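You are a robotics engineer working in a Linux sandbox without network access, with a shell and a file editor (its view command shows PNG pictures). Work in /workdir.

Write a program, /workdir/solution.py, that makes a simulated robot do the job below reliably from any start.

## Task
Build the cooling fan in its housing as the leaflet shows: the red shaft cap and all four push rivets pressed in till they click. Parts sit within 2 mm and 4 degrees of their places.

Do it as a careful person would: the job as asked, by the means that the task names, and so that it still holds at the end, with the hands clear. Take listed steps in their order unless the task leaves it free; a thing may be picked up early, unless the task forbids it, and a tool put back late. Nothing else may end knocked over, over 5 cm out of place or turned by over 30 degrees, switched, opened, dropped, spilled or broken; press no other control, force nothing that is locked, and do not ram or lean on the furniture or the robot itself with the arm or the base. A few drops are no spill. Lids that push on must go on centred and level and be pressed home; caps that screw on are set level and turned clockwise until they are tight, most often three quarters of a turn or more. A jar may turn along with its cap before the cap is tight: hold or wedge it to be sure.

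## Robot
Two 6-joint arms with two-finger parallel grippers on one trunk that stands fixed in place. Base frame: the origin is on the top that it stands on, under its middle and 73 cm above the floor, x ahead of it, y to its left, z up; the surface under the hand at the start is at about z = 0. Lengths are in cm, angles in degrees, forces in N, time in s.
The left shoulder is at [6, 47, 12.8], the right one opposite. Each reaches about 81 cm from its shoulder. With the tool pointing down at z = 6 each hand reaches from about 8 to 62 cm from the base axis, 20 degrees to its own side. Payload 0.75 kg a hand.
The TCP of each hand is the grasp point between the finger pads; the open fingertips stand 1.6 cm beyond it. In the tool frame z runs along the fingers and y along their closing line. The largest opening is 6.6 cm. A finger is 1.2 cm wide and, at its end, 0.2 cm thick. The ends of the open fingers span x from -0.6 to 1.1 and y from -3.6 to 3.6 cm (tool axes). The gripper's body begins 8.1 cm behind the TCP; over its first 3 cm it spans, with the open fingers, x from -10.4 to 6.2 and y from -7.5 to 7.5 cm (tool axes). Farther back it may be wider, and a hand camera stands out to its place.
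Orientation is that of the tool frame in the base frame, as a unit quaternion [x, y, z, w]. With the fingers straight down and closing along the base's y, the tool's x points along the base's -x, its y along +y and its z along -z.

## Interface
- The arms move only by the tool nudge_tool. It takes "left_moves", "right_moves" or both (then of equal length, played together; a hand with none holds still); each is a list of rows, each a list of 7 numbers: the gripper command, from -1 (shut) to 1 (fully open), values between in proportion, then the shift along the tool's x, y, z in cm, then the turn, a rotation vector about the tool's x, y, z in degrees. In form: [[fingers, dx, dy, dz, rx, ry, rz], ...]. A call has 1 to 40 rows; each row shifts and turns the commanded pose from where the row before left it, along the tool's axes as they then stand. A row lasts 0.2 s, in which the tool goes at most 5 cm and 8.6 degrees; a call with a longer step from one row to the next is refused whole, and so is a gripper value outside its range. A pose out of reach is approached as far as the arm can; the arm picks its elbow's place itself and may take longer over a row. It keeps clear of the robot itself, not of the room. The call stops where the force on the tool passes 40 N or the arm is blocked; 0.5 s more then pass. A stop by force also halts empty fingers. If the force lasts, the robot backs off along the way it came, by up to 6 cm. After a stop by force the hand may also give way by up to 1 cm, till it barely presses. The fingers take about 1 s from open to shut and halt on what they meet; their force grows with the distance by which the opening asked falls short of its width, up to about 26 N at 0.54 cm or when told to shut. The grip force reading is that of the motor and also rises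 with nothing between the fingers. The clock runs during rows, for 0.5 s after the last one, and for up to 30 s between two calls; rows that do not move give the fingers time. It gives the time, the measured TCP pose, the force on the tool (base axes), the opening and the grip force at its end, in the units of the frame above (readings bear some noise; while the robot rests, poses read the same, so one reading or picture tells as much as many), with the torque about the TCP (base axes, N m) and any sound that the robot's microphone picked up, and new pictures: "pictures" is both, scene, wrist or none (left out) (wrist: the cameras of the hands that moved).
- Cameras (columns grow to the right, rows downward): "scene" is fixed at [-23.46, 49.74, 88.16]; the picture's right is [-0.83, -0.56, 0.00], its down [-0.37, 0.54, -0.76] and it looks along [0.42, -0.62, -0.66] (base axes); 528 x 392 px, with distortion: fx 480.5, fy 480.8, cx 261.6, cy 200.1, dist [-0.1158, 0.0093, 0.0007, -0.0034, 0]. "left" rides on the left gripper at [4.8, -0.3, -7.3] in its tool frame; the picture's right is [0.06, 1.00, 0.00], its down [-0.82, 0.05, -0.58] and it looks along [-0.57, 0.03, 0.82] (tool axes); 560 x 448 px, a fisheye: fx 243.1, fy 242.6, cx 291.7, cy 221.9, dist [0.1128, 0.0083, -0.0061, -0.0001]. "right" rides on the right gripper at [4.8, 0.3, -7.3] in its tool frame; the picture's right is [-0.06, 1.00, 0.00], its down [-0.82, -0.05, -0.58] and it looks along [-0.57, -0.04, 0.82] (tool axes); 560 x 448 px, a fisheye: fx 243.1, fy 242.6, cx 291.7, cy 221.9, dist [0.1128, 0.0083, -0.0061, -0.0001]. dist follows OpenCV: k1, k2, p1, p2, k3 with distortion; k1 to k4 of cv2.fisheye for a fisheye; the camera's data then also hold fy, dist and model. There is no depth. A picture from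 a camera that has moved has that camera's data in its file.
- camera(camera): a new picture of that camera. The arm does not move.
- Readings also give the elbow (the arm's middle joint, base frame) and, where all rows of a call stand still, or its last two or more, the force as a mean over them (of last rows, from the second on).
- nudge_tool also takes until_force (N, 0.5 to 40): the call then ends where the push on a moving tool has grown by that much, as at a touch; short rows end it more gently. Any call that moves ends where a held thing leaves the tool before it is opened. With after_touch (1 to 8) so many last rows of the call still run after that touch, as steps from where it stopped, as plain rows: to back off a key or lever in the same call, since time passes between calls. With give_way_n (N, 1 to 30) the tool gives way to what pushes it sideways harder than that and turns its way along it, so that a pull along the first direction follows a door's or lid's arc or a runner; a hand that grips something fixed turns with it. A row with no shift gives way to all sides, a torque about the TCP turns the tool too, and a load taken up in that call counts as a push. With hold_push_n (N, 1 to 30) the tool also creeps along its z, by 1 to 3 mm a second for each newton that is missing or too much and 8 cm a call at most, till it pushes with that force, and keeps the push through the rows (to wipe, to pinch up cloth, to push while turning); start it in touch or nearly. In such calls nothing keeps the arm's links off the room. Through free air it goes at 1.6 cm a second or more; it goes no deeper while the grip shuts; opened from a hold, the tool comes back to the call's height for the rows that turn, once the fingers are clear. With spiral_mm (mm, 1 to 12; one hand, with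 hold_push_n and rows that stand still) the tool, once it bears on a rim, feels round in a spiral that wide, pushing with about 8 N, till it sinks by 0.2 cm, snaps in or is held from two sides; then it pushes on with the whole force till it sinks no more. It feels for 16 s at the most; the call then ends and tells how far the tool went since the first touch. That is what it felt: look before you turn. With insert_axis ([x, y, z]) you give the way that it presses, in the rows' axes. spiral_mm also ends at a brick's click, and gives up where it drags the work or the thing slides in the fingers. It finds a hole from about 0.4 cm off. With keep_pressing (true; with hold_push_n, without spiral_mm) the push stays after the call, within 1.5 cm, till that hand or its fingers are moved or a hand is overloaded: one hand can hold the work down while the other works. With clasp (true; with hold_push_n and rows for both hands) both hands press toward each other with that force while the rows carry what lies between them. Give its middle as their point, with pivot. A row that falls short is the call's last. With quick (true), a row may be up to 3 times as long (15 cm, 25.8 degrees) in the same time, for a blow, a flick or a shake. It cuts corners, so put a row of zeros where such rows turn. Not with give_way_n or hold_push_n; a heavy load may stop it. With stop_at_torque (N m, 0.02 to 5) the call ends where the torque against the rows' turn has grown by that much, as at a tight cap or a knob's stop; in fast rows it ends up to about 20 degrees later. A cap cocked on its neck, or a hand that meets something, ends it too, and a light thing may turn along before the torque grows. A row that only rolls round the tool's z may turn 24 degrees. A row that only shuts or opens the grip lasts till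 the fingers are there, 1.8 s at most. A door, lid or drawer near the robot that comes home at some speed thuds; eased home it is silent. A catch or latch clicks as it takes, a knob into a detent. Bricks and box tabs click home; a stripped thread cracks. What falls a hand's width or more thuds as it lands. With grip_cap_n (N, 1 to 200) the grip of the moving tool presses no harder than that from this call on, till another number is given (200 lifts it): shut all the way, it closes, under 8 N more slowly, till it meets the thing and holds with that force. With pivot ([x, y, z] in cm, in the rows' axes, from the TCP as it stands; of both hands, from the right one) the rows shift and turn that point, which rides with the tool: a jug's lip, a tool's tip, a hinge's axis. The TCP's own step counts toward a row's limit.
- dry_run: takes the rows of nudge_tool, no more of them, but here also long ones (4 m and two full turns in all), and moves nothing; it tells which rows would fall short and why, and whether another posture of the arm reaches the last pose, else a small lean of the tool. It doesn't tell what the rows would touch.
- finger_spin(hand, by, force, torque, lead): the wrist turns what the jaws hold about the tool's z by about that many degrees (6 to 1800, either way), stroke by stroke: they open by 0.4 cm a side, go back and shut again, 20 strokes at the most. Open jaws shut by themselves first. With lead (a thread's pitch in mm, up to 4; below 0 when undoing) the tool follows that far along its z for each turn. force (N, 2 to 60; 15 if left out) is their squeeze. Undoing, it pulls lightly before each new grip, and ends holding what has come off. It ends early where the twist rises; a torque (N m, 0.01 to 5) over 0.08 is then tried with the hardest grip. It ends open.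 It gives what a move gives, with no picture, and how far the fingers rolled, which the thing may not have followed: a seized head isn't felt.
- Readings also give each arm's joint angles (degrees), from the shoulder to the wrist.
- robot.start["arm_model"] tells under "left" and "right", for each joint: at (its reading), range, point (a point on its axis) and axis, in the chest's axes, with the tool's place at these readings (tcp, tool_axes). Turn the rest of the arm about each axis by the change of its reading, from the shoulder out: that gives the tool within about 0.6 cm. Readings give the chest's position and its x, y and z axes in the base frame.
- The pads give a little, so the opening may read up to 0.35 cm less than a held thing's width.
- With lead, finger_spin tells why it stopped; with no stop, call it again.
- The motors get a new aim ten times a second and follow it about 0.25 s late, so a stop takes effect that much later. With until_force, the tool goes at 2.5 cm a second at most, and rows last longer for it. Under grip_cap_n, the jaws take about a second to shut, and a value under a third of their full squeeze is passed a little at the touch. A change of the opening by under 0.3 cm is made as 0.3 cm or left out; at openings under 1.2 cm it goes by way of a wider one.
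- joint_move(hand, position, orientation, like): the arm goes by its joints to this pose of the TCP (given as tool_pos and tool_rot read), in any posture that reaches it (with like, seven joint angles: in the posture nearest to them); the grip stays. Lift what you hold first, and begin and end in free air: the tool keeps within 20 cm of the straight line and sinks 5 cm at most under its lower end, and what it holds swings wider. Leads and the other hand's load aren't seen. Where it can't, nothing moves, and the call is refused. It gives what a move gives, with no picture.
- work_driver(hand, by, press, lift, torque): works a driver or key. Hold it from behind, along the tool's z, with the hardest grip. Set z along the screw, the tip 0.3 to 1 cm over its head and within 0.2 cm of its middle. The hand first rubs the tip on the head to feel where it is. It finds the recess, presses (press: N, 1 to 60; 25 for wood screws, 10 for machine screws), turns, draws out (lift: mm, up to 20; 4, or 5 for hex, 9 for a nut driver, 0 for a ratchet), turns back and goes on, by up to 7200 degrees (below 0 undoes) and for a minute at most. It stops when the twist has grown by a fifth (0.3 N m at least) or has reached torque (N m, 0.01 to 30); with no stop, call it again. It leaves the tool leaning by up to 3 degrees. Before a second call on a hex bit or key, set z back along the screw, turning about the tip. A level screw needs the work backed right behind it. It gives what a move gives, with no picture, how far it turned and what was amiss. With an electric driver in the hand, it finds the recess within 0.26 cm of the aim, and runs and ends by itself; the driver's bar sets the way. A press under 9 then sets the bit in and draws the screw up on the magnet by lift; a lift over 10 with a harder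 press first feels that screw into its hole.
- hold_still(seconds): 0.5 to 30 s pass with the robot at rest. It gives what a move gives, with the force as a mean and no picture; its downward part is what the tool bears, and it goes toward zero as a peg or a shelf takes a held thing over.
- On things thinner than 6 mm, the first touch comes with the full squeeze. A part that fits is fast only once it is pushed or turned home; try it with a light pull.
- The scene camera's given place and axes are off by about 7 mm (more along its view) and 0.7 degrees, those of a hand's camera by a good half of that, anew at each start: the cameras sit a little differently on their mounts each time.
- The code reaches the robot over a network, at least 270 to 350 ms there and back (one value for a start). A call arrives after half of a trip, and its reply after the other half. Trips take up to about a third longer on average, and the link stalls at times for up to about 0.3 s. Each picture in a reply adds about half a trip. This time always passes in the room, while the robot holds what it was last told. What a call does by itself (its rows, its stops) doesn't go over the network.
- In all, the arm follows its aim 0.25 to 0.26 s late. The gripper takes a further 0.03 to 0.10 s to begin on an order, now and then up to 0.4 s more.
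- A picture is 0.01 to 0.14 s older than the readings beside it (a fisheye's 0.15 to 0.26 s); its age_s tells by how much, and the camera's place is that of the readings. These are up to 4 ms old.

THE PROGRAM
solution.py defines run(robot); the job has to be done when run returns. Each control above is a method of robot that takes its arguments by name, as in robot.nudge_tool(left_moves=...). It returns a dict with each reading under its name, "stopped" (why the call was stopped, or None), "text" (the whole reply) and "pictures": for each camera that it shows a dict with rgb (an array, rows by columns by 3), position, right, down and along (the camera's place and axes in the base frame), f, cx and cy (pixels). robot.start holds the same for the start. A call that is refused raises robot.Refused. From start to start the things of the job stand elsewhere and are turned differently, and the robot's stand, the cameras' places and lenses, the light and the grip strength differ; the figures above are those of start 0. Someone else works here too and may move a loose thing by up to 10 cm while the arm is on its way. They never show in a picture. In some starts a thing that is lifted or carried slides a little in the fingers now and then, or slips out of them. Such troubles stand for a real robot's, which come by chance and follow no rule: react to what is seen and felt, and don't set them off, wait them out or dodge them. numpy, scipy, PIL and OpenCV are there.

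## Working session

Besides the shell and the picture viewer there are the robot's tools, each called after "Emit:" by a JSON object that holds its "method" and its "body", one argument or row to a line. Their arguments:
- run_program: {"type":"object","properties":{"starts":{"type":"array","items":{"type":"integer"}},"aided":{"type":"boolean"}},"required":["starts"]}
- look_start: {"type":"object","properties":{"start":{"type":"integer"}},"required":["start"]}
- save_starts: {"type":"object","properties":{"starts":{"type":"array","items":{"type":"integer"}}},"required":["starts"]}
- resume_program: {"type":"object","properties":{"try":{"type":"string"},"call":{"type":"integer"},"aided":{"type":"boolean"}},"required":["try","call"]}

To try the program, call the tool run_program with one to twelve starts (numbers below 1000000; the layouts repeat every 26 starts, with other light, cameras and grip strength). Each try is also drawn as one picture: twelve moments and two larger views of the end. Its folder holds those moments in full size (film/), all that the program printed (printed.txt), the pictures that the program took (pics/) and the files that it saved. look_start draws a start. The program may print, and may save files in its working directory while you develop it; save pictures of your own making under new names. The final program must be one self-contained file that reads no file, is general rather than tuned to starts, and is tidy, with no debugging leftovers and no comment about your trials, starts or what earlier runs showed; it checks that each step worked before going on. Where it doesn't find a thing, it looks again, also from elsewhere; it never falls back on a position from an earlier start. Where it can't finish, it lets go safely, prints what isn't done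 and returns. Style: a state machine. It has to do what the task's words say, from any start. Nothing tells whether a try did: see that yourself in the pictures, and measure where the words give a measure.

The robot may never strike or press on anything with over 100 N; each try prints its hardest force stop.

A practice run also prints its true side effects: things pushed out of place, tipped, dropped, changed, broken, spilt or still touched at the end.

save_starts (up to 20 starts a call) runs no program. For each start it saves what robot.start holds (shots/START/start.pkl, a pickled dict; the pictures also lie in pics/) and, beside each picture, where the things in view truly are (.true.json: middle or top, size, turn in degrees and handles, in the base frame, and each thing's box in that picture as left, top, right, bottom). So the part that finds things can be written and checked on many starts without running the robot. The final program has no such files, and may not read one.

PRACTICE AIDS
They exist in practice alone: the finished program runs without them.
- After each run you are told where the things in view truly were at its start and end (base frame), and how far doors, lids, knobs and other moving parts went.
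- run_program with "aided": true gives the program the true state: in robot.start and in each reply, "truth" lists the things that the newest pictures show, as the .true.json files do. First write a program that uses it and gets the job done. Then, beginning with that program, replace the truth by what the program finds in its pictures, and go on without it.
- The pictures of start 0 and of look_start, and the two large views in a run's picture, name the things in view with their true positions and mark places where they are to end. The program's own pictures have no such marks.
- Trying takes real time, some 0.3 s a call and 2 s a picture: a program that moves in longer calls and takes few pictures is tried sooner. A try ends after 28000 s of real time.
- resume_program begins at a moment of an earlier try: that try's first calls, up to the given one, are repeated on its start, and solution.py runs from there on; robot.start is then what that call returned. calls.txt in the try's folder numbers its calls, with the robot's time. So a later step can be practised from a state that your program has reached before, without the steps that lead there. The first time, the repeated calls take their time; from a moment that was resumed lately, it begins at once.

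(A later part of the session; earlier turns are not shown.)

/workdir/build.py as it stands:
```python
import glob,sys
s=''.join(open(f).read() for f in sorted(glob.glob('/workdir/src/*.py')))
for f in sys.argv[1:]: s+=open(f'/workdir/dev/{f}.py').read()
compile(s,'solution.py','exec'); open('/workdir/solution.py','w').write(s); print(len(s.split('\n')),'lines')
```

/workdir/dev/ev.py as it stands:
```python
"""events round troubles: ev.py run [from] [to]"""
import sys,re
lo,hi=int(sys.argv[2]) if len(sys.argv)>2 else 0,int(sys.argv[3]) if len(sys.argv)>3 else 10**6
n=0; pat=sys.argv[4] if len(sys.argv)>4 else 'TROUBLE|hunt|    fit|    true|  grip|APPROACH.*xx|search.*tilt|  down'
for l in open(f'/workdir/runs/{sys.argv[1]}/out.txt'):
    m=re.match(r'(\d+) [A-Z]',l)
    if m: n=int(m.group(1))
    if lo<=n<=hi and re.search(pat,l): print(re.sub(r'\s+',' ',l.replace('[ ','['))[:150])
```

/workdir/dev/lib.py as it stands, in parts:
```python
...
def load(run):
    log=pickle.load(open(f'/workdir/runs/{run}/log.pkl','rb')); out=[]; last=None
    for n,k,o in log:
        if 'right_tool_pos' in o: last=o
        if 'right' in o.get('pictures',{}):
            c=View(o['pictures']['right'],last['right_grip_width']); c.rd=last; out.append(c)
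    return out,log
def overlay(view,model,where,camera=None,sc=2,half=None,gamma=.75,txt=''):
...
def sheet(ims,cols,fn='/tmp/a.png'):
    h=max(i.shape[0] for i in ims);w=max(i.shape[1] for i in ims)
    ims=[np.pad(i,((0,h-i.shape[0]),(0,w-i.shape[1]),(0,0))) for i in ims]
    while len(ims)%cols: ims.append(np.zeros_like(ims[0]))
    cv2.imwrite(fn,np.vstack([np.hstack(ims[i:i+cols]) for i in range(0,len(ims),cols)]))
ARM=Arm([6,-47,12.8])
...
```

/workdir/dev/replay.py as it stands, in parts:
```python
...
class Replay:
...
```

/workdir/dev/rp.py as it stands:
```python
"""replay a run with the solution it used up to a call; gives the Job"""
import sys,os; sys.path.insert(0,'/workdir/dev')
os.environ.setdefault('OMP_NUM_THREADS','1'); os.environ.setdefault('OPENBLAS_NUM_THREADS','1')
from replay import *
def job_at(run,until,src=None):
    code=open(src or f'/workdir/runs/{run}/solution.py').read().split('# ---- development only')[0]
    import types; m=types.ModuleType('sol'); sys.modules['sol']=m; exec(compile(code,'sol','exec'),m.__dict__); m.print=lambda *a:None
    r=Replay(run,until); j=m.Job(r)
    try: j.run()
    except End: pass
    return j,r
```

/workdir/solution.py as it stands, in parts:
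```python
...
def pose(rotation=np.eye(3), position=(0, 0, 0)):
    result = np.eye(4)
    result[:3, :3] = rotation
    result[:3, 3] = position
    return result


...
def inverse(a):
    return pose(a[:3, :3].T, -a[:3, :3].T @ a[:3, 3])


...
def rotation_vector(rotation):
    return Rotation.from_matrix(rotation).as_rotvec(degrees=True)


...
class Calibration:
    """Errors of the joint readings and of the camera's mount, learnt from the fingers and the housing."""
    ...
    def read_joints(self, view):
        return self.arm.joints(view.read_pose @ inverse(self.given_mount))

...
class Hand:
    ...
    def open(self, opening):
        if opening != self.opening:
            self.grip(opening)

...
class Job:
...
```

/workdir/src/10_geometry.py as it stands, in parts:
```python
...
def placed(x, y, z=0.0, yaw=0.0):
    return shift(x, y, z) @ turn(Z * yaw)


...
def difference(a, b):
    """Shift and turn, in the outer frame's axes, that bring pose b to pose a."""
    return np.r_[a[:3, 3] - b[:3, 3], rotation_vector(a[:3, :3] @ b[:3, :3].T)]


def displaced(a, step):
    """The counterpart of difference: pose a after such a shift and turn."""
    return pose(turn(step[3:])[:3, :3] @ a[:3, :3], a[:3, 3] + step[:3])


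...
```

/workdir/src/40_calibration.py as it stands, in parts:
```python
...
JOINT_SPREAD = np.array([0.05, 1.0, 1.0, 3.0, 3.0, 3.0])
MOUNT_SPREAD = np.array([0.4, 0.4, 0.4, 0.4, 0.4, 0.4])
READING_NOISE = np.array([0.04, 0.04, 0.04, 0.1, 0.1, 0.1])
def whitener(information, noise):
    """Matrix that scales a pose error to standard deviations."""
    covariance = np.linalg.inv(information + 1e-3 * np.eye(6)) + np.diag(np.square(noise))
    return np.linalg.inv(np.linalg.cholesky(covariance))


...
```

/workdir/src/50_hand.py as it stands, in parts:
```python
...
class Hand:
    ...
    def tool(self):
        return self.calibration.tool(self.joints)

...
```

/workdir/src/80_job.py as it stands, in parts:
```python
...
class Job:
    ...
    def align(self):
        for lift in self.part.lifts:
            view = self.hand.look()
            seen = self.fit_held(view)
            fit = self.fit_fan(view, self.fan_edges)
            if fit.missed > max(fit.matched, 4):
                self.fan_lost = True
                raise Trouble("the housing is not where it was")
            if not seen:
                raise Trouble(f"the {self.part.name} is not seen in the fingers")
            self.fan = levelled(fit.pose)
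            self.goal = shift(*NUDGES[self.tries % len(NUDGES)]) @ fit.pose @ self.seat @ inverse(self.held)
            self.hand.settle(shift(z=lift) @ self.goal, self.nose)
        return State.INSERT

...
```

```bash
cd /workdir && python dev/ev.py 031_start32 236 460 '^[0-9]+ (SEEK|CHECK|PUSH|GRASP|SET|RECO|PRESS)|TROUBLE|hunt|    true|  grip|  T push|  bear|press|search.*tilt' | cut -c1-110 | head -90
```

```text
 search 240 rivet_edges 49 0.71 at [19.18 -16.14 0.64] tilt 90 d [-0.03 0.1 -0.02] flat 
242 GRASP push rivet t=431 
 grip 247 1.05 30.7 
 T push rivet 17.6 -16.7 3.9 -52.0 88 [3.1, 4.7] 
249 SET_DOWN push rivet t=441 
 !! TROUBLE 251 stopped in row 18 (right hand): the held thing left the tool; the comm | width 0.0 | ['stopped
 T push rivet 27.3 -33.5 1.1 -171.0 180 [0.0, 2.1] 
251 RECOVER push rivet t=447 
 grip 252 0.0 23.6 
254 SEEK push rivet t=452 
 hunt 276 lead [-7.75 -13.47] cpu 20 
 true [-9.76 -22.43 1.1 ] 180 
 search 280 rivet_edges 34 0.61 at [15.54 -11.75 0.67] tilt 90 d [-0.01 0.13 0.03] flat 
282 GRASP push rivet t=534 
 grip 288 1.16 29.8 
 T push rivet 14.4 -11.5 3.6 -179.0 90 [2.9, 4.3] 
 T push rivet 31.1 -5.8 7.5 174.0 1 [6.4, 8.6] 
 T push rivet 31.2 -6.0 5.3 175.0 0 [4.3, 6.4] 
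 T push rivet 31.3 -5.9 4.1 175.0 0 [3.0, 5.1] 
 T push rivet 41.7 -5.4 4.0 174.0 0 [2.9, 5.0] 
305 PRESS push rivet t=570 
 bear 3 [0.03 0.04 0.11] [1.3, 0.9, 10.6] 
 bear 6 [0.01 0.04 0.1 ] [2.6, 0.2, 13.5] 
 bear 9 [-0.06 0.01 0.09] [4.5, 2.6, 17.6] 
 T push rivet 31.2 -6.0 4.1 175.0 2 [3.0, 5.2] 
314 CHECK push rivet t=582 
315 PUSH_HOME push rivet t=584 
 grip 316 0.0 21.3 
 bear 3 [32.36 -6.26 5.12] [-1.1, 1.2, 11.2] 
 bear 6 [32.36 -6.27 5.01] [-1.2, 0.9, 13.0] heard: snap 
329 CHECK push rivet t=606 
 search 334 rivet_edges 42 0.70 at [28.17 -33.87 1.18] tilt 180 d [-0.07 -0.03 0.23] flat 
336 GRASP push rivet t=617 
 grip 341 1.16 30.2 
 T push rivet 27.3 -33.4 4.3 -172.0 180 [3.3, 5.4] 
343 SET_DOWN push rivet t=627 
 T push rivet 30.6 -35.1 0.7 49.0 90 [-0.3, 1.6] 
 search 355 rivet_edges 57 0.81 at [31.56 -35.66 0.73] tilt 90 d [-0.09 -0.06 -0. ] flat 
358 GRASP push rivet t=660 
 grip 363 1.19 30.1 
 T push rivet 30.6 -35.2 3.6 49.0 90 [2.7, 4.6] 
 T push rivet 42.4 -15.7 7.6 15.0 0 [6.5, 8.6] 
 T push rivet 42.2 -15.8 5.3 16.0 0 [4.3, 6.4] 
 T push rivet 42.3 -15.8 4.1 16.0 0 [3.0, 5.1] 
380 PRESS push rivet t=694 
 bear 3 [0.09 -0.08 0.13] [1.2, -2.4, 7.5] 
 bear 6 [0.07 -0.08 0.12] [2.8, -1.3, 12.8] 
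 bear 9 [-0.02 -0.02 0. ] [4.2, -0.6, 15.8] heard: snap 
 T push rivet 42.2 -15.8 4.0 13.0 1 [2.9, 5.0] 
 T push rivet 42.0 -16.0 4.0 12.0 0 [2.9, 5.0] 
388 CHECK push rivet t=706 
 search 393 rivet_edges 43 0.72 at [45.7 -1.84 0.85] tilt 90 d [-0.11 -0.08 0.19] flat 
395 GRASP push rivet t=718 
 grip 401 2.04 8.2 
 T push rivet 44.7 -1.3 3.5 99.0 90 [2.9, 4.2] 
403 SET_DOWN push rivet t=729 
 !! TROUBLE 405 stopped in row 14 (right hand): the held thing left the tool; the comm | width 0.0 | ['stopped
 T push rivet 48.9 -19.3 1.1 -21.0 180 [0.0, 2.1] 
405 RECOVER push rivet t=734 
 grip 406 0.0 23.7 
408 SEEK push rivet t=739 
 hunt 431 lead [ 8.89 -17.95] cpu 35 
 true [5.43 -5.18 4. ] 0 [12.28 -8.57 1.1 ] 180 
 search 435 rivet_edges 54 0.87 at [49.95 -19.9 1.17] tilt 180 d [0.1 0.11 0.23] flat 
437 GRASP push rivet t=842 
 grip 442 1.19 29.5 
 T push rivet 48.7 -19.5 3.6 -21.0 179 [2.6, 4.7] 
444 SET_DOWN push rivet t=851 
 !! TROUBLE 447 stopped in row 11 (right hand): the held thing left the tool; the comm | width 0.0 | ['stopped
 T push rivet 32.6 -36.6 0.7 51.0 90 [-0.1, 1.4] 
447 RECOVER push rivet t=864 
 grip 448 0.0 23.7 
450 SEEK push rivet t=869 
 hunt 474 lead [-6.07 -23.97] cpu 11 
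 true [-4.25 -25.64 0.7 ] 90 
```

```bash
cd /workdir && sed -i 's/if fit.missed > max(fit.matched, 4):/if fit.missed > max(1.5 * fit.matched, 4):/' src/80_job.py && grep -n "fit.missed" src/80_job.py && python build.py recorder trace
```

```text
636:            if fit.missed > max(1.5 * fit.matched, 4):
2255 lines
```

Emit:
{"method": "run_program", "body": {
  "starts": [50,52,53,54,55,56,57,58],
  "aided": true
}}

```text
start 50: the program ran to its end; ended at 817 s after 475 calls; force stops 0; side effects: none; picture: runs/032_start50/film.png
truly, at the start (base frame, cm): fan housing middle [36.6, -4.0, 2.1], turned -87.0 degrees; fan rotor middle [39.5, -18.4, 1.2], turned -85.0 degrees; finger guard middle [24.7, -34.3, 1.4], turned -106.0 degrees; shaft cap middle [42.6, -38.4, 0.6], turned 144.0 degrees; push rivet middle [27.0, -11.5, 0.7], turned -79.0 degrees; push rivet middle [17.6, -10.7, 0.7], turned 149.0 degrees; push rivet middle [26.6, 5.1, 0.7], turned -12.0 degrees; pink parts pad middle [35.0, 55.5, 0.6], turned -90.0 degrees; power board leaflet middle [62.4, 35.0, 13.3], turned -90.0 degrees; control card middle [41.5, 17.9, 3.2], turned 180.0 degrees; cartridge fuse middle [33.5, 17.8, 1.7], turned -90.0 degrees; cooling fan leaflet middle [59.8, -23.4, 13.3], turned -86.0 degrees; rivet rack middle [24.0, -9.0, 0.8], turned -90.0 degrees; cartridge fuse middle [27.5, 17.8, 1.7], turned -90.0 degrees; grey parts pad middle [35.0, 14.5, 1.1], turned -90.0 degrees; finned rectifier middle [42.0, 11.3, 3.0], turned 0.0 degrees
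truly, at the end (base frame, cm): fan housing middle [36.3, -4.6, 2.1], turned -88.0 degrees; fan rotor middle [36.3, -4.6, 2.2], turned -70.0 degrees; finger guard middle [36.3, -4.6, 4.9], turned -178.0 degrees; shaft cap middle [36.3, -4.6, 4.0], turned -170.0 degrees; push rivet middle [31.3, -10.0, 4.0], turned 127.0 degrees; push rivet middle [30.9, 0.5, 4.0], turned -18.0 degrees; push rivet middle [41.4, 0.9, 4.0], turned -155.0 degrees; push rivet middle [41.8, -9.6, 4.0], turned -94.0 degrees; pink parts pad middle [35.0, 55.5, 0.6], turned -90.0 degrees; cooling fan leaflet middle [59.8, -23.4, 13.3], turned -86.0 degrees; power board leaflet middle [62.4, 35.0, 13.3], turned -90.0 degrees; control card middle [41.5, 17.9, 3.2], turned 180.0 degrees; cartridge fuse middle [33.5, 17.8, 1.7], turned -90.0 degrees; cartridge fuse middle [27.5, 17.8, 1.7], turned -90.0 degrees; grey parts pad middle [35.0, 14.5, 1.1], turned -90.0 degrees; finned rectifier middle [42.0, 11.3, 3.0], turned 0.0 degrees
CHECK: the push rivet is not home
The fan is built.

start 52: the program ran to its end; ended at 6160 s after 2620 calls; force stops 0; side effects: none; picture: runs/032_start52/film.png
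truly, at the start (base frame, cm): fan housing middle [29.7, -3.3, 2.1], turned 82.0 degrees; fan rotor middle [37.2, -20.0, 1.2], turned -90.0 degrees; finger guard middle [31.7, -41.8, 1.4], turned -52.0 degrees; shaft cap middle [10.5, -9.7, 0.6], turned 146.0 degrees; push rivet middle [24.3, -21.1, 0.7], turned -47.0 degrees; push rivet middle [19.6, 4.3, 0.7], turned -92.0 degrees; push rivet middle [39.9, -8.2, 0.7], turned -178.0 degrees; push rivet middle [14.9, -23.2, 0.7], turned -159.0 degrees; power board leaflet middle [57.4, 35.0, 13.3], turned -90.0 degrees; pink parts pad middle [30.0, 55.5, 0.6], turned -90.0 degrees; cooling fan leaflet middle [56.9, -22.8, 13.3], turned -91.0 degrees; control card middle [36.5, 17.9, 3.2], turned 180.0 degrees; cartridge fuse middle [28.5, 17.8, 1.7], turned -90.0 degrees; cartridge fuse middle [22.5, 17.8, 1.7], turned -90.0 degrees; finned rectifier middle [37.0, 11.3, 3.0], turned 0.0 degrees; grey parts pad middle [30.0, 14.5, 1.1], turned -90.0 degrees
truly, at the end (base frame, cm): fan housing middle [29.7, -3.3, 2.1], turned 82.0 degrees; fan rotor middle [37.2, -20.0, 1.2], turned -90.0 degrees; finger guard middle [31.7, -41.8, 1.4], turned -52.0 degrees; shaft cap middle [10.5, -9.7, 0.6], turned 146.0 degrees; push rivet middle [24.3, -21.1, 0.7], turned -47.0 degrees; push rivet middle [19.6, 4.3, 0.7], turned -92.0 degrees; push rivet middle [39.9, -8.2, 0.7], turned -178.0 degrees; cooling fan leaflet middle [56.9, -22.8, 13.3], turned -91.0 degrees; power board leaflet middle [57.4, 35.0, 13.3], turned -90.0 degrees; pink parts pad middle [30.0, 55.5, 0.6], turned -90.0 degrees; control card middle [36.5, 17.9, 3.2], turned 180.0 degrees; cartridge fuse middle [28.5, 17.8, 1.7], turned -90.0 degrees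; cartridge fuse middle [22.5, 17.8, 1.7], turned -90.0 degrees; finned rectifier middle [37.0, 11.3, 3.0], turned 0.0 degrees; grey parts pad middle [30.0, 14.5, 1.1], turned -90.0 degrees
Not done: rotor, shaft cap, finger guard, 4 of the 4 push rivets.

start 53: the program ran to its end; ended at 675 s after 406 calls; force stops 0; side effects: none; picture: runs/032_start53/film.png
truly, at the start (base frame, cm): fan housing middle [36.0, -10.5, 2.1], turned -90.0 degrees; fan rotor middle [38.8, -25.9, 1.2], turned -76.0 degrees; finger guard middle [37.0, -42.3, 1.4], turned 120.0 degrees; shaft cap middle [10.3, -18.9, 0.6], turned -50.0 degrees; push rivet middle [15.5, -20.0, 0.7], turned 73.0 degrees; push rivet middle [45.2, -1.1, 0.7], turned 149.0 degrees; push rivet middle [35.7, -1.2, 0.7], turned -90.0 degrees; push rivet middle [27.8, -12.8, 0.7], turned -54.0 degrees; pink parts pad middle [35.0, 50.5, 0.6], turned -90.0 degrees; cooling fan leaflet middle [60.2, -33.9, 13.3], turned -86.0 degrees; power board leaflet middle [62.4, 30.0, 13.3], turned -90.0 degrees; rivet rack middle [24.0, -14.0, 0.8], turned -90.0 degrees; contact tip rack middle [26.0, 75.5, 0.6], turned -90.0 degrees; control card middle [41.5, 12.9, 3.2], turned 180.0 degrees; cartridge fuse middle [33.5, 12.8, 1.7], turned -90.0 degrees; cartridge fuse middle [27.5, 12.8, 1.7], turned -90.0 degrees
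truly, at the end (base frame, cm): fan housing middle [36.2, -13.9, 2.1], turned -91.0 degrees; fan rotor middle [36.2, -13.9, 2.2], turned -51.0 degrees; finger guard middle [36.2, -13.9, 4.9], turned 179.0 degrees; shaft cap middle [36.2, -13.9, 4.0], turned -80.0 degrees; push rivet middle [31.0, -8.6, 4.0], turned 135.0 degrees; push rivet middle [41.5, -8.8, 4.0], turned 125.0 degrees; push rivet middle [41.3, -19.3, 4.0], turned -90.0 degrees; push rivet middle [30.8, -19.1, 4.0], turned -33.0 degrees; cooling fan leaflet middle [60.2, -33.9, 13.3], turned -86.0 degrees; pink parts pad middle [35.0, 50.5, 0.6], turned -90.0 degrees; power board leaflet middle [62.4, 30.0, 13.3], turned -90.0 degrees; rivet rack middle [24.0, -14.0, 0.8], turned -90.0 degrees; contact tip rack middle [26.0, 75.5, 0.6], turned -90.0 degrees; control card middle [41.5, 12.9, 3.2], turned 180.0 degrees; cartridge fuse middle [33.5, 12.8, 1.7], turned -90.0 degrees; cartridge fuse middle [27.5, 12.8, 1.7], turned -90.0 degrees
The fan is built.

start 54: the program ran to its end; ended at 810 s after 490 calls; force stops 0; side effects: none; picture: runs/032_start54/film.png
truly, at the start (base frame, cm): fan housing middle [36.1, -6.6, 2.1], turned -102.0 degrees; fan rotor middle [33.9, -21.8, 1.2], turned -90.0 degrees; finger guard middle [26.7, -39.0, 1.4], turned -42.0 degrees; shaft cap middle [11.5, -7.0, 0.6], turned 160.0 degrees; push rivet middle [23.2, -7.2, 0.7], turned 146.0 degrees; push rivet middle [21.8, -24.4, 0.7], turned 152.0 degrees; push rivet middle [41.8, -34.2, 0.7], turned 91.0 degrees; push rivet middle [38.9, 3.7, 0.7], turned 87.0 degrees; pink parts pad middle [30.0, 55.5, 0.6], turned -90.0 degrees; power board leaflet middle [57.4, 35.0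, 13.3], turned -90.0 degrees; control card middle [36.5, 17.9, 3.2], turned 180.0 degrees; cartridge fuse middle [28.5, 17.8, 1.7], turned -90.0 degrees; cartridge fuse middle [22.5, 17.8, 1.7], turned -90.0 degrees; grey parts pad middle [30.0, 14.5, 1.1], turned -90.0 degrees; finned rectifier middle [37.0, 11.3, 3.0], turned 0.0 degrees; board transformer middle [29.0, 11.2, 2.9], turned 0.0 degrees
truly, at the end (base frame, cm): fan housing middle [36.6, -6.9, 2.1], turned -102.0 degrees; fan rotor middle [36.7, -6.9, 2.2], turned -55.0 degrees; finger guard middle [36.7, -6.9, 4.9], turned 78.0 degrees; shaft cap middle [36.6, -6.9, 4.0], turned 149.0 degrees; push rivet middle [42.9, -2.9, 4.0], turned -128.0 degrees; push rivet middle [32.6, -0.7, 4.0], turned -173.0 degrees; push rivet middle [40.6, -13.2, 4.0], turned 138.0 degrees; push rivet middle [30.4, -10.9, 4.0], turned 158.0 degrees; pink parts pad middle [30.0, 55.5, 0.6], turned -90.0 degrees; power board leaflet middle [57.4, 35.0, 13.3], turned -90.0 degrees; cooling fan leaflet middle [57.3, -23.9, 13.3], turned -90.0 degrees; control card middle [36.5, 17.9, 3.2], turned 180.0 degrees; cartridge fuse middle [28.5, 17.8, 1.7], turned -90.0 degrees; cartridge fuse middle [22.5, 17.8, 1.7], turned -90.0 degrees; grey parts pad middle [30.0, 14.5, 1.1], turned -90.0 degrees; finned rectifier middle [37.0, 11.3, 3.0], turned 0.0 degrees
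The fan is built.

start 55: the program ran to its end; ended at 892 s after 515 calls; force stops 0; side effects: none; picture: runs/032_start55/film.png
truly, at the start (base frame, cm): fan housing middle [32.7, -8.9, 2.1], turned 110.0 degrees; fan rotor middle [32.2, -24.9, 1.2], turned -104.0 degrees; finger guard middle [27.6, -41.6, 1.4], turned 1.0 degrees; shaft cap middle [37.4, -34.1, 0.6], turned -60.0 degrees; push rivet middle [13.3, 1.9, 0.7], turned -45.0 degrees; push rivet middle [11.6, -8.5, 0.7], turned 150.0 degrees; push rivet middle [43.4, -21.9, 0.7], turned -37.0 degrees; push rivet middle [11.8, -24.2, 0.7], turned -96.0 degrees; pink parts pad middle [30.0, 50.5, 0.6], turned -90.0 degrees; power board leaflet middle [57.4, 30.0, 13.3], turned -90.0 degrees; cooling fan leaflet middle [57.1, -26.6, 13.3], turned -91.0 degrees; rivet rack middle [19.0, -14.0, 0.8], turned -90.0 degrees; control card middle [36.5, 12.9, 3.2], turned 180.0 degrees; contact tip rack middle [21.0, 75.5, 0.6], turned -90.0 degrees; cartridge fuse middle [28.5, 12.8, 1.7], turned -90.0 degrees; cartridge fuse middle [22.5, 12.8, 1.7], turned -90.0 degrees
truly, at the end (base frame, cm): fan housing middle [32.6, -8.7, 2.1], turned 109.0 degrees; fan rotor middle [32.6, -8.7, 2.2], turned -97.0 degrees; finger guard middle [32.6, -8.7, 4.9], turned 19.0 degrees; shaft cap middle [32.6, -8.7, 4.0], turned -42.0 degrees; push rivet middle [25.9, -5.4, 4.0], turned -39.0 degrees; push rivet middle [29.4, -15.4, 4.0], turned -174.0 degrees; push rivet middle [35.8, -2.0, 4.0], turned 166.0 degrees; push rivet middle [39.3, -11.9, 4.0], turned 142.0 degrees; cooling fan leaflet middle [57.1, -26.6, 13.3], turned -91.0 degrees; pink parts pad middle [30.0, 50.5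, 0.6], turned -90.0 degrees; power board leaflet middle [57.4, 30.0, 13.3], turned -90.0 degrees; control card middle [36.5, 12.9, 3.2], turned 180.0 degrees; contact tip rack middle [21.0, 75.5, 0.6], turned -90.0 degrees; cartridge fuse middle [28.5, 12.8, 1.7], turned -90.0 degrees; rivet rack middle [19.0, -14.0, 0.8], turned -90.0 degrees; cartridge fuse middle [22.5, 12.8, 1.7], turned -90.0 degrees
CHECK: the finger guard is not home
CHECK: the push rivet is not home
The fan is built.

start 56: the program ran to its end; ended at 714 s after 433 calls; force stops 0; side effects: none; picture: runs/032_start56/film.png
truly, at the start (base frame, cm): fan housing middle [34.9, -2.7, 2.1], turned 11.0 degrees; fan rotor middle [31.0, -17.7, 1.2], turned -88.0 degrees; finger guard middle [31.7, -38.3, 1.4], turned -125.0 degrees; shaft cap middle [24.2, 4.9, 0.6], turned -178.0 degrees; push rivet middle [14.5, 2.6, 0.7], turned 115.0 degrees; push rivet middle [39.9, -15.6, 0.7], turned 6.0 degrees; push rivet middle [15.8, -19.5, 0.7], turned 28.0 degrees; push rivet middle [15.2, -32.5, 0.7], turned 179.0 degrees; board transformer middle [29.0, 11.2, 2.9], turned 0.0 degrees; finned rectifier middle [37.0, 11.3, 3.0], turned 0.0 degrees; terminal block middle [22.0, 11.2, 2.0], turned -90.0 degrees; grey parts pad middle [30.0, 14.5, 1.1], turned -90.0 degrees; rivet rack middle [19.0, -9.0, 0.8], turned -90.0 degrees; control card middle [36.5, 17.9, 3.2], turned 180.0 degrees; cartridge fuse middle [28.5, 17.8, 1.7], turned -90.0 degrees; cartridge fuse middle [22.5, 17.8, 1.7], turned -90.0 degrees
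truly, at the end (base frame, cm): fan housing middle [34.3, -3.4, 2.1], turned 11.0 degrees; fan rotor middle [34.3, -3.4, 2.2], turned -78.0 degrees; finger guard middle [34.3, -3.4, 4.9], turned -169.0 degrees; shaft cap middle [34.3, -3.4, 4.0], turned 163.0 degrees; push rivet middle [30.2, -9.6, 4.0], turned 152.0 degrees; push rivet middle [40.5, -7.5, 4.0], turned -107.0 degrees; push rivet middle [38.4, 2.8, 4.0], turned -89.0 degrees; push rivet middle [28.1, 0.7, 4.0], turned -160.0 degrees; cooling fan leaflet middle [53.9, -21.9, 13.3], turned -91.0 degrees; power board leaflet middle [57.4, 35.0, 13.3], turned -90.0 degrees; pink parts pad middle [30.0, 55.5, 0.6], turned -90.0 degrees; control card middle [36.5, 17.9, 3.2], turned 180.0 degrees; cartridge fuse middle [28.5, 17.8, 1.7], turned -90.0 degrees; cartridge fuse middle [22.5, 17.8, 1.7], turned -90.0 degrees; grey parts pad middle [30.0, 14.5, 1.1], turned -90.0 degrees; finned rectifier middle [37.0, 11.3, 3.0], turned 0.0 degrees
The fan is built.

start 57: the program ran to its end; ended at 788 s after 468 calls; force stops 0; side effects: none; picture: runs/032_start57/film.png
truly, at the start (base frame, cm): fan housing middle [35.7, -3.2, 2.1], turned -176.0 degrees; fan rotor middle [31.3, -17.9, 1.2], turned -89.0 degrees; finger guard middle [33.1, -41.2, 1.4], turned 16.0 degrees; shaft cap middle [24.1, 2.9, 0.6], turned -31.0 degrees; push rivet middle [12.3, -6.2, 0.7], turned -5.0 degrees; push rivet middle [4.7, -13.3, 0.7], turned 150.0 degrees; push rivet middle [15.2, -10.6, 0.7], turned -48.0 degrees; push rivet middle [12.6, -28.8, 0.7], turned -10.0 degrees; board transformer middle [29.0, 11.2, 2.9], turned 0.0 degrees; finned rectifier middle [37.0, 11.3, 3.0],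 turned 0.0 degrees; terminal block middle [22.0, 11.2, 2.0], turned -90.0 degrees; rivet rack middle [19.0, -9.0, 0.8], turned -90.0 degrees; grey parts pad middle [30.0, 14.5, 1.1], turned -90.0 degrees; control card middle [36.5, 17.9, 3.2], turned 180.0 degrees; cartridge fuse middle [28.5, 17.8, 1.7], turned -90.0 degrees; cartridge fuse middle [22.5, 17.8, 1.7], turned -90.0 degrees
truly, at the end (base frame, cm): fan housing middle [35.4, -3.2, 2.1], turned -175.0 degrees; fan rotor middle [35.4, -3.3, 2.2], turned -66.0 degrees; finger guard middle [35.4, -3.2, 4.9], turned 5.0 degrees; shaft cap middle [35.4, -3.2, 4.0], turned -42.0 degrees; push rivet middle [41.0, -8.0, 4.0], turned -70.0 degrees; push rivet middle [29.7, 1.5, 4.0], turned -142.0 degrees; push rivet middle [40.1, 2.5, 4.0], turned -64.0 degrees; push rivet middle [30.6, -8.9, 4.0], turned -61.0 degrees; cooling fan leaflet middle [57.4, -22.0, 13.3], turned -90.0 degrees; power board leaflet middle [57.4, 35.0, 13.3], turned -90.0 degrees; pink parts pad middle [30.0, 55.5, 0.6], turned -90.0 degrees; control card middle [36.5, 17.9, 3.2], turned 180.0 degrees; cartridge fuse middle [28.5, 17.8, 1.7], turned -90.0 degrees; cartridge fuse middle [22.5, 17.8, 1.7], turned -90.0 degrees; grey parts pad middle [30.0, 14.5, 1.1], turned -90.0 degrees; finned rectifier middle [37.0, 11.3, 3.0], turned 0.0 degrees
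SET_DOWN: stopped in row 1 (right hand): the held thing left the tool; the commanded pose is now the measured one
The fan is built.

start 58: the program ran to its end; ended at 736 s after 424 calls; force stops 0; side effects: none; picture: runs/032_start58/film.png
truly, at the start (base frame, cm): fan housing middle [37.0, -10.9, 2.1], turned 92.0 degrees; fan rotor middle [35.8, -26.5, 1.2], turned -83.0 degrees; finger guard middle [27.7, -45.0, 1.4], turned 154.0 degrees; shaft cap middle [41.4, -39.4, 0.6], turned 128.0 degrees; push rivet middle [14.4, -11.5, 0.7], turned 101.0 degrees; push rivet middle [18.0, -16.1, 0.7], turned -130.0 degrees; push rivet middle [44.7, -1.3, 0.7], turned -35.0 degrees; push rivet middle [45.4, -21.7, 0.7], turned -82.0 degrees; board transformer middle [34.0, 6.2, 2.9], turned 0.0 degrees; terminal block middle [27.0, 6.2, 2.0], turned -90.0 degrees; cartridge fuse middle [27.5, 12.8, 1.7], turned -90.0 degrees; finned rectifier middle [42.0, 6.3, 3.0], turned 0.0 degrees; grey parts pad middle [35.0, 9.5, 1.1], turned -90.0 degrees; cartridge fuse middle [33.5, 12.8, 1.7], turned -90.0 degrees; control card middle [41.5, 12.9, 3.2], turned 180.0 degrees; rivet rack middle [24.0, -14.0, 0.8], turned -90.0 degrees
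truly, at the end (base frame, cm): fan housing middle [37.0, -10.9, 2.1], turned 95.0 degrees; fan rotor middle [37.0, -11.0, 2.2], turned -66.0 degrees; finger guard middle [37.0, -10.9, 4.9], turned -175.0 degrees; shaft cap middle [37.0, -10.9, 4.0], turned 163.0 degrees; push rivet middle [42.7, -15.7, 4.0], turned 140.0 degrees; push rivet middle [31.3, -6.2, 4.0], turned 163.0 degrees; push rivet middle [32.2, -16.6, 4.0], turned 20.0 degrees; push rivet middle [41.8, -5.3, 4.0], turned -179.0 degrees; cooling fan leaflet middle [59.8, -28.1, 13.3], turned -90.0 degrees; pink parts pad middle [35.0, 50.5, 0.6], turned -90.0 degrees; power board leaflet middle [62.4, 30.0, 13.3], turned -90.0 degrees; control card middle [41.5, 12.9, 3.2], turned 180.0 degrees; cartridge fuse middle [33.5, 12.8, 1.7], turned -90.0 degrees; cartridge fuse middle [27.5, 12.8, 1.7], turned -90.0 degrees; rivet rack middle [24.0, -14.0, 0.8], turned -90.0 degrees; grey parts pad middle [35.0, 9.5, 1.1], turned -90.0 degrees
The fan is built.
```

```bash
cd /workdir && head -60 runs/032_start52/out.txt | sed 's/  */ /g' | cut -c1-150; grep -E "^[0-9]+ [A-Z]" runs/032_start52/out.txt | awk '{print $2}' | sort | uniq -c
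```

```text
0 PREPARE rotor t=0
 T fan housing 29.7 -3.3 2.1 82.0 0 [0.0, 4.2]
 T fan rotor 37.2 -20.0 1.2 -90.0 0 [0.0, 2.4]
 T finger guard 31.7 -41.8 1.4 -52.0 0 [0.0, 2.7]
 T shaft cap 10.5 -9.7 0.6 146.0 0 [0.0, 1.1]
 T push rivet 24.3 -21.1 0.7 -47.0 90 [0.0, 1.3]
 T push rivet 19.6 4.3 0.7 -92.0 90 [0.0, 1.3]
 T push rivet 39.9 -8.2 0.7 -178.0 90 [0.0, 1.3]
 T push rivet 14.9 -23.2 0.7 -159.0 90 [0.0, 1.3]
1 LEARN_FINGERS rotor t=1
 go 3 [64. 4. 83. 0. 97. 0.] cost 0.00/0.00 miss [-0.01 -0.05 0.02]
 fingers True [ 0.11 0.06 0.02 -0.11 0.21 1.04]
11 SURVEY rotor t=17
 fan True (array([30.14, -1.84]), -6)
35 CALIBRATE rotor t=53
 solve 2 5.2 [ 0. -2.19 0.88 0.85 1.09 2.29] [29.09 -2.73]
 solve 3 10.4 [ 0. -1.78 0.25 0.06 0.45 3.19] [29.81 -2.46]
 solve 2 5.7 [-0. -1.78 0.1 0.13 0.38 2.45] [29.87 -2.51]
 solve 3 15.3 [ 0. -0.69 -0.71 -0.82 0.36 5.28] [30.2 -1.95]
 solve 2 16.8 [ 0. -0.15 -1.37 -1.72 0.14 6.68] [30.59 -1.51]
 search 51 housing_edges 125 0.50 at [30.51 -2.38 -0.51] d [ 1.63 -0.51 0.99 0.32 -0.06 -1.69]
51 SURVEY rotor t=105
 fan True (array([29.28, -3.16]), -7)
75 CALIBRATE rotor t=144
 solve 2 4.1 [ 0. -3.64 3.54 0.37 -1.32 4.24] [29.14 -3. ]
 solve 3 9.8 [-0. -3.21 2.81 0.46 -0.54 3.86] [29.1 -3.06]
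 solve 2 6.0 [ 0. -2.29 1.11 0.82 0.68 3.09] [29.18 -2.66]
 solve 3 10.9 [ 0. -1.61 0.07 0.19 0.45 3.27] [29.84 -2.37]
 solve 2 6.3 [-0. -1.67 -0.05 0.16 0.4 2.85] [29.9 -2.44]
 solve 3 15.6 [-0. -0.78 -0.54 -0.42 0.2 4.92] [30.11 -2. ]
 solve 2 16.3 [ 0. 0.19 -1.82 -1.41 0.17 6.38] [30.66 -1.38]
 search 91 housing_edges 114 0.43 at [30.69 -2.87 -0.48] d [ 2.03 -0.94 1.02 -1.14 2.35 -2.76]
91 SURVEY rotor t=196
 fan True (array([29.38, -3.27]), -7)
115 CALIBRATE rotor t=234
 solve 2 4.9 [ 0. -3.31 3.01 0.35 -1.27 4.76] [29.22 -2.78]
 solve 3 11.5 [-0. -2.69 1.95 0.16 -0.33 4.39] [29.41 -2.86]
 solve 2 5.8 [ 0. -2.03 0.62 0.9 1.18 1.57] [29.17 -2.65]
 solve 3 10.4 [ 0. -1.58 0.02 0.11 0.41 2.53] [29.9 -2.35]
 solve 2 6.2 [-0. -1.87 0.19 -0. 0.39 1.95] [29.87 -2.58]
 solve 3 17.0 [ 0. -0.14 -1.47 -0.54 0.33 5.13] [30.43 -1.63]
 solve 2 19.2 [-0. -0.11 -1.39 -0.75 -0.25 5.81] [30.4 -1.41]
 search 131 housing_edges 123 0.46 at [30.61 -2.8 -0.55] d [ 2.11 -0.73 0.95 -1.12 2.47 -1.9 ]
131 SURVEY rotor t=286
 fan True (array([29.44, -3.52]), -7)
155 CALIBRATE rotor t=325
 solve 2 6.0 [ 0. -2.91 2.44 0.39 -1.28 5. ] [29.28 -2.53]
 solve 3 12.4 [-0. -2.64 1.87 0.27 -0.18 4.27] [29.3 -2.86]
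 solve 2 6.0 [ 0. -2.19 0.91 0.8 1.01 2.32] [29.11 -2.72]
 solve 3 11.1 [ 0. -1.69 0.17 0.12 0.43 2.93] [29.81 -2.43]
 solve 2 6.6 [-0. -1.82 0.14 0.14 0.37 2.34] [29.87 -2.53]
 solve 3 15.6 [-0. -0.84 -0.4 -0.44 0.16 4.68] [30.14 -2.07]
 solve 2 17.4 [ 0. 0.05 -1.52 -1.46 0.1 6.23] [30.64 -1.46]
 solve 2 15.9 [ 0. -4.45 4.6 0.38 -1.85 5.29] [29.09 -3.61]
 search 175 housing_edges 78 0.30 at [30.27 -2.92 0.51] d [ 0.77 0.86 2.01 0.33 3.47 -0.77]
175 SURVEY rotor t=392
 fan True (array([29.75, -2.91]), -7)
199 CALIBRATE rotor t=430
 solve 2 5.2 [ 0. 0.72 -3.96 0.03 3.68 -1.1 ] [29.87 -2.72]
 solve 3 17.7 [ 0. -1.87 0.38 0.39 1.53 2.01] [29.28 -3.03]
     59 CALIBRATE
      1 FINISH
      1 LEARN_FINGERS
      1 PREPARE
     59 SURVEY
```

```bash
cd /workdir && python dev/summ.py 032 | grep -v dry_run | grep -v heard | cut -c1-250; cat dev/trace.py | head -60
```

```text
032_start50 END 475 cpu 29 The fan is built. {'SURVEY': 2, 'PUSH_HOME': 1} snap 12,12,6,9,9 a_cap 0.93 a_gua 0.90 a_riv 0.72 a_rot 0.83 c_cap 1.00 c_gua 0.81 c_hea 0.67 c_hub 0.80 fan 0.68 fanN 7.00 held 0.60
032_start52 END 2620 cpu 375 Not done: rotor, shaft cap, finger guard, 4 of the {'SURVEY': 59, 'CALIBRATE': 59, 'ALIGN': 0} snap  
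032_start53 END 406 cpu 23 The fan is built. {} snap 9,6,3,12,6 a_cap 1.00 a_gua 0.89 a_riv 0.80 a_rot 0.90 c_cap 1.00 c_gua 0.87 c_hea 0.75 c_hub 0.93 fan 0.77 fanN 8.00 held 0.61
032_start54 END 490 cpu 29 The fan is built. {'SURVEY': 2, 'ALIGN': 10} snap 12,12,9,3,3 a_cap 1.00 a_gua 0.92 a_riv 0.48 a_rot 0.89 c_cap 1.00 c_gua 0.85 c_hea 0.75 c_hub 0.88 fan 0.67 fanN 12.00 held 0.56
032_start55 END 515 cpu 100 The fan is built. {'SEEK': 1, 'ALIGN': 8, 'PUSH_HOME': 1} snap 12,6,6,3,9 a_cap 0.91 a_gua 0.91 a_riv 0.84 a_rot 0.87 c_cap 1.00 c_gua 0.85 c_hea 0.75 c_hub 0.93 fan 0.68 fanN 15.00 held 0.52
032_start56 END 433 cpu 21 The fan is built. {} snap 12,6,12,9,6 a_cap 1.00 a_gua 0.90 a_riv 0.85 a_rot 0.85 c_cap 1.00 c_gua 0.80 c_hea 0.75 c_hub 0.93 fan 0.75 fanN 15.00 held 0.67
032_start57 END 468 cpu 41 The fan is built. {'SEEK': 1, 'RECOVER': 1} snap 9,6,12,9,3 a_cap 0.95 a_gua 0.91 a_riv 0.83 a_rot 0.88 c_cap 1.00 c_gua 0.87 c_hea 0.79 c_hub 0.93 fan 0.76 fanN 12.00 held 0.70
       !! TROUBLE 255 stopped in row 1 (right hand): the held thing left the tool; the comma | width 0.0 | ['stopped in row 1 (right hand): the held ']
032_start58 END 424 cpu 23 The fan is built. {} snap 9,6,6,3,9 a_cap 0.91 a_gua 0.90 a_riv 0.79 a_rot 0.89 c_cap 1.00 c_gua 0.87 c_hea 0.83 c_hub 0.90 fan 0.65 fanN 17.00 held 0.58


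def _trace():
    G = globals(); ctx = {}
    def where(): return len(ctx['r'].log) - 1
    def f2(f): return '%d %.2f' % (f.matched, f.share)
    def wrap(owner, name, after, before=None):
        f = owner[name] if isinstance(owner, dict) else getattr(owner, name)
        def g(*a, **k):
            pre = before(*a, **k) if before else None
            out = f(*a, **k); after(out, pre, *a, **k); return out
        if isinstance(owner, dict): owner[name] = g
        else: setattr(owner, name, g)
    seen = []
    def truth():
        for t in ctx['r'].truth or []:
            key = (t['name'], *t['centre'], t['yaw'], t['tilt'])
            if t['name'] == 'fan housing': ctx['fan'] = placed(*t['centre'][:2], 0, t['yaw'])
            if not any(o[0] == key[0] and np.linalg.norm(np.subtract(o[1:4], key[1:4])) < .25 and abs(wrapped(o[4] - key[4])) < 3 and abs(o[5] - key[5]) < 2 for o in seen):
                seen.append(key)
                if t['name'].split()[-1] in ('housing', 'rotor', 'guard', 'cap', 'rivet') or where() > 80: say('   T', *key, t['foot_top_z'])
    def to_cal():
        j = ctx['j']; d = wrapped(heading(j.fan[:3, 0]) - heading(ctx['fan'][:3, 0]), 90)
        return shift(*j.fan[:3, 3]) @ turn(Z * d) @ shift(*-ctx['fan'][:3, 3])
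    for st in State:
        if st is State.DONE: continue
        def mk(st, f):
            def g(s):
                ctx['j'] = s; ctx['st'] = st; say(where(), st.name, s.part.name if s.part else '', 't=%.0f' % s.hand.reply['t'])
                if 'inject' in G: inject(s, st)
                try: return f(s)
                except Trouble as e: say('  !! TROUBLE', where(), str(e)[:70], '| width', s.hand.width, '|', [l[:40] for l in sound(s.hand)]); raise
                except ValueError: say('  !! TROUBLE Error', traceback.format_exc()); raise
                finally: truth()
            return g
        setattr(Job, st.name.lower(), mk(st, getattr(Job, st.name.lower())))
    def hunted(fits, t0, part, views, centre, solids, supports):
        j = ctx['j']; say('  hunt', where(), 'lead', centre - j.fan[:2, 3], 'cpu %.0f' % (time.process_time() - t0))
        for f in fits[:4]:
            if f.share > .4: say('    fit', f2(f), carry(f.pose, Z * part.middle) - j.fan[:3, 3], 'tilt %.0f' % angle_between(f.pose[:3, 2], Z), 'fitted' * j.is_fitted_rivet(f.pose))
        true = {}
        for _, _, o in ctx['r'].log[-22:]:
            for t in o.get('truth') or []:
                if t['name'].endswith(part.name) and 'fan' in ctx: true[tuple(t['centre'])] = (carry(to_cal(), t['centre']) - j.fan[:3, 3], t['tilt'])
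        say('    true', *['%s %d' % t for t in true.values() if np.linalg.norm(t[0][:2] + j.fan[:2, 3] - centre) < 16 or part is not RIVET])
        n = len([f for f in os.listdir('.') if f.startswith('hunt')])
        pickle.dump(dict(part=part.name, calls=where(), centre=centre, fan=j.fan, true=list(true.values()), solids=[vars(s) for s in solids], supports=[vars(s) for s in supports], cal=(j.calibration.given_mount, j.calibration.mount, j.calibration.offsets), n=len(views)), open('hunt%02d.pkl' % n, 'wb'))
    wrap(G, 'hunt', hunted, lambda *a: time.process_time())
    def sound(h): return [l for l in h.reply['text'].split('\n') if not l.startswith(('left', 'right', 'chest', 't:'))]
    wrap(Job, 'travel', lambda i, p, s, tools, costs, *a: ctx['st'].name in ('SURVEY', 'CALIBRATE', 'REVISIT', 'SEEK') or say('  go', where(), s.hand.joints.round(), 'cost %.2f/%.2f' % (costs[i], np.min(costs)), 'miss', difference(s.hand.tool, tools[i])[:3]))
    wrap(Hand, 'can_follow', lambda ok, p, h, path: ok or say('  dry_run:', ctx['r'].log[-1][2]['text'][:200]))
    wrap(Calibration, 'learn_fingers', lambda ok, p, c, v: say('  fingers', ok, difference(c.mount, c.given_mount)))
    wrap(Calibration, '_solve', lambda o, p, c, h: (o[1] > 4 or len(c.sightings) == 9) and say('  solve', len(c.sightings), '%.1f' % o[1], c.offsets, o[0][:2, 3]))
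    wrap(Job, 'find_fan', lambda o, p, s, v: say('  fan', o, o and (s.fan[:2, 3], round(heading(s.fan[:3, 0])))))
    wrap(Job, 'find_loose', lambda o, p, s, part, *a: say('  found', part.name, ['%.1f %.1f %d/%d %.2f' % (*t.place[:2, 3], heading(t.place[:3, 0]), t.tilt, t.share) for t in o]))
    wrap(Job, 'map', lambda o, p, s: say('  boards', ['%.1f %.1f' % (*b.where[:2, 3],) for b in s.boards], 'boxes', ['%.1f %.1f %.1f %.1f' % (*inverse(b.to_local)[:2, 3], *b.core) for b in s.boxes]))
    def srch(f, p, views, model, guesses, *a):
        if ctx['st'].name in ('CHECK',) or (ctx['st'].name == 'CALIBRATE' and f.share < .8):
            say('  search', where(), model.__name__, f2(f), 'at', f.pose[:3, 3], 'd', difference(f.pose, guesses[len(guesses) // 2]))
    wrap(G, 'search', srch)
```

```bash
cd /workdir && cat > /tmp/cal52.py <<'E'
exec(open('/workdir/dev/lib.py').read())
import rp
run='032_start52'
code=open(f'/workdir/runs/{run}/solution.py').read().split('# ---- development only')[0]
import types
m=types.ModuleType('sol'); sys.modules['sol']=m; exec(compile(code,'sol','exec'),m.__dict__); m.print=lambda *a:None
S=[]; f0=m.Calibration.add_sighting
def add(c,v,f):
    S.append((v,f,v.camera.copy())); return f0(c,v,f)
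m.Calibration.add_sighting=add
r=rp.Replay(run,132); j=m.Job(r)
try: j.run()
except rp.End: pass
c=j.calibration
ims=[]
for v,f,cam in S[:12]:
    print(c.read_joints(v).round(),f.matched,'%.2f'%f.share,f.pose[:3,3],rotation_vector(f.pose[:3,:3]))
for v,f,cam in S[:6]:
    ims.append(overlay(v,housing_edges,f.pose,cam,sc=2,half=105,txt='%.2f'%f.share))
sheet(ims,3,'/workdir/pics/a.png')
pickle.dump(([(c.read_joints(v),inverse(cam)@f.pose,f.information,f.share) for v,f,cam in S],c.given_mount,c.finger_fit),open('/tmp/s52.pkl','wb'))
E
python /tmp/cal52.py
```

```text
[62. 36. 54. -0. 90. -5.] 240 0.95 [29.9  -2.54 -1.51] [-0.04 -0.48 -5.63]
[ 49.   8. 114.  36.  34. 116.] 221 0.91 [29.22 -2.25 -0.03] [ 1.14 -1.01 -5.05]
[  70.    6.  117.  -29.   28. -138.] 232 0.93 [29.69 -3.2  -0.38] [ 0.7   0.19 -8.48]
[ 51.  10. 108.  32.  38. -60.] 238 0.92 [29.78 -1.36  0.69] [ 2.48 -1.1  -7.93]
[62. 33. 61. -0. 84.  6.] 242 0.95 [29.27 -3.26 -0.33] [-0.9   0.32 -6.68]
[ 46.  10. 111.  40.  43. 101.] 229 0.94 [29.26 -3.26 -0.31] [  1.87  -0.08 -10.38]
[  67.    2.  121.  -19.   24. -156.] 235 0.94 [29.63 -3.08 -0.37] [ 1.26  0.35 -8.93]
[ 49.  10. 108.  36.  43. -71.] 233 0.90 [29.68 -1.32  0.72] [ 2.38 -0.85 -8.29]
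[62. 33. 62.  0. 83. -1.] 241 0.95 [29.31 -3.37 -0.36] [-1.12  0.2  -6.84]
[ 51.   6. 117.  33.  32. 120.] 217 0.91 [29.62 -3.17 -0.23] [  2.49   0.01 -10.54]
[  73.    5.  118.  -35.   31. -124.] 230 0.91 [29.8  -3.19 -0.38] [ 0.48 -0.09 -7.99]
[ 46.  12. 105.  38.  49. -78.] 232 0.90 [29.5  -1.5   0.67] [ 2.4  -1.38 -7.48]
```

View /workdir/pics/a.png

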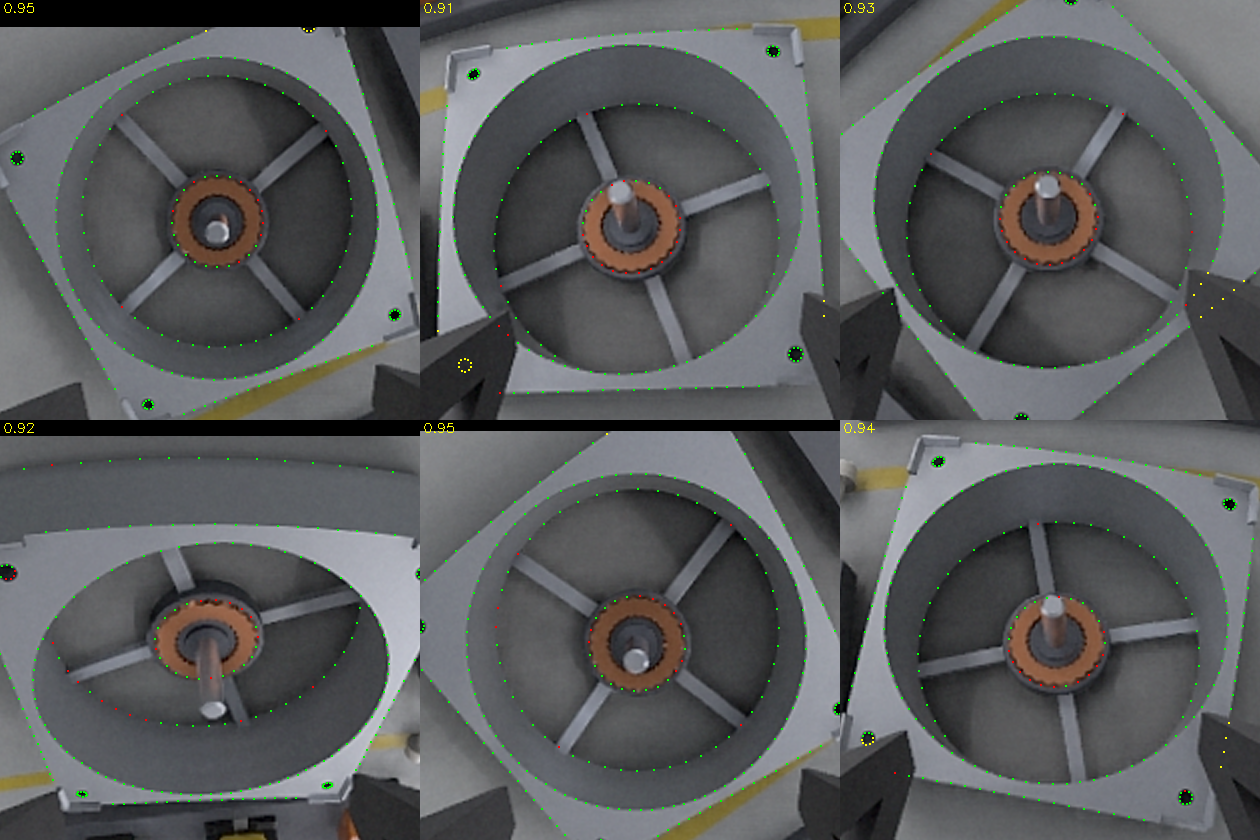

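```bash
cd /workdir && cat > /tmp/b52.py <<'E'
exec(open('/workdir/dev/lib.py').read())
S,g,ff=pickle.load(open('/tmp/s52.pkl','rb'))
S=[(q,seen,whitener(i,READING_NOISE)) for q,seen,i,s in S]
def solve(js,ms,fw=1,S=S,extra=False):
    def res(v):
        mount=displaced(g,v[6:12]); st=placed(v[12],v[13],0,v[14])
        p=[v[:6]/js,v[6:12]/ms,fw*ff[1]@difference(mount@ff[0],np.eye(4))]
        for q,seen,w in S: p.append(w@difference(ARM.tool(q+v[:6])@mount@seen,st))
        return np.concatenate(p)
    r=least_squares(res,np.r_[np.zeros(12),29.7,-3.3,-8],loss='soft_l1',f_scale=2.)
    print('off',r.x[:6],'mount',r.x[6:12],'fan',r.x[12:],'finger',np.linalg.norm(r.fun[12:18]).round(1),'\n   mis',np.linalg.norm(r.fun[18:].reshape(-1,6),axis=1).round(1))
    return r
r=solve(JOINT_SPREAD,MOUNT_SPREAD)
for q,seen,w in S[:8]: print(q.round(),difference(ARM.tool(q+r.x[:6])@displaced(g,r.x[6:12])@seen,placed(r.x[12],r.x[13],0,r.x[14])))
solve(JOINT_SPREAD*3,MOUNT_SPREAD)
solve(JOINT_SPREAD*3,MOUNT_SPREAD*5,0.01)
E
python /tmp/b52.py
```

```text
off [ 0.   -0.9   0.89  0.06  0.08  3.21] mount [ 0.52 -0.06 -1.07 -0.23  0.09  0.54] fan [29.46 -3.12 -8.23] finger 49.6 
   mis [1.7 1.8 3.6 2.3 1.7 1.3 3.7 2.4 1.5 2.4 4.2 2.8]
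[62. 36. 54. -0. 90. -5.] [ 0.   -0.   -0.04  0.07 -0.33 -0.1 ]
[ 49.   8. 114.  36.  34. 116.] [ 0.02 -0.01 -0.03  0.26 -0.14 -0.03]
[  70.    6.  117.  -29.   28. -138.] [ 0.07  0.01 -0.03  0.59 -0.16  0.08]
[ 51.  10. 108.  32.  38. -60.] [-0.04  0.07  0.02  0.08 -0.11 -0.06]
[62. 33. 61. -0. 84.  6.] [ 0.   -0.01 -0.02  0.05 -0.35 -0.1 ]
[ 46.  10. 111.  40.  43. 101.] [-0.01  0.01 -0.03  0.18 -0.07 -0.  ]
[  67.    2.  121.  -19.   24. -156.] [ 0.07 -0.01 -0.03  0.57 -0.18  0.1 ]
[ 49.  10. 108.  36.  43. -71.] [-0.05  0.07  0.03  0.02 -0.14 -0.08]
off [ 0.   -0.94  0.93  0.06  0.06  3.24] mount [ 0.52 -0.06 -1.05 -0.24  0.09  0.53] fan [29.46 -3.12 -8.25] finger 49.2 
   mis [1.7 1.8 3.7 2.3 1.7 1.3 3.9 2.4 1.5 2.4 4.4 2.8]
off [ 0.   -0.46  0.67  0.15  0.18  3.25] mount [ 0.61 -0.14 -1.35 -0.29 -0.05  0.18] fan [29.42 -3.2  -7.98] finger 0.6 
   mis [0.8 0.6 0.7 0.4 0.8 0.7 0.6 0.6 0.5 0.7 0.9 0.4]
```

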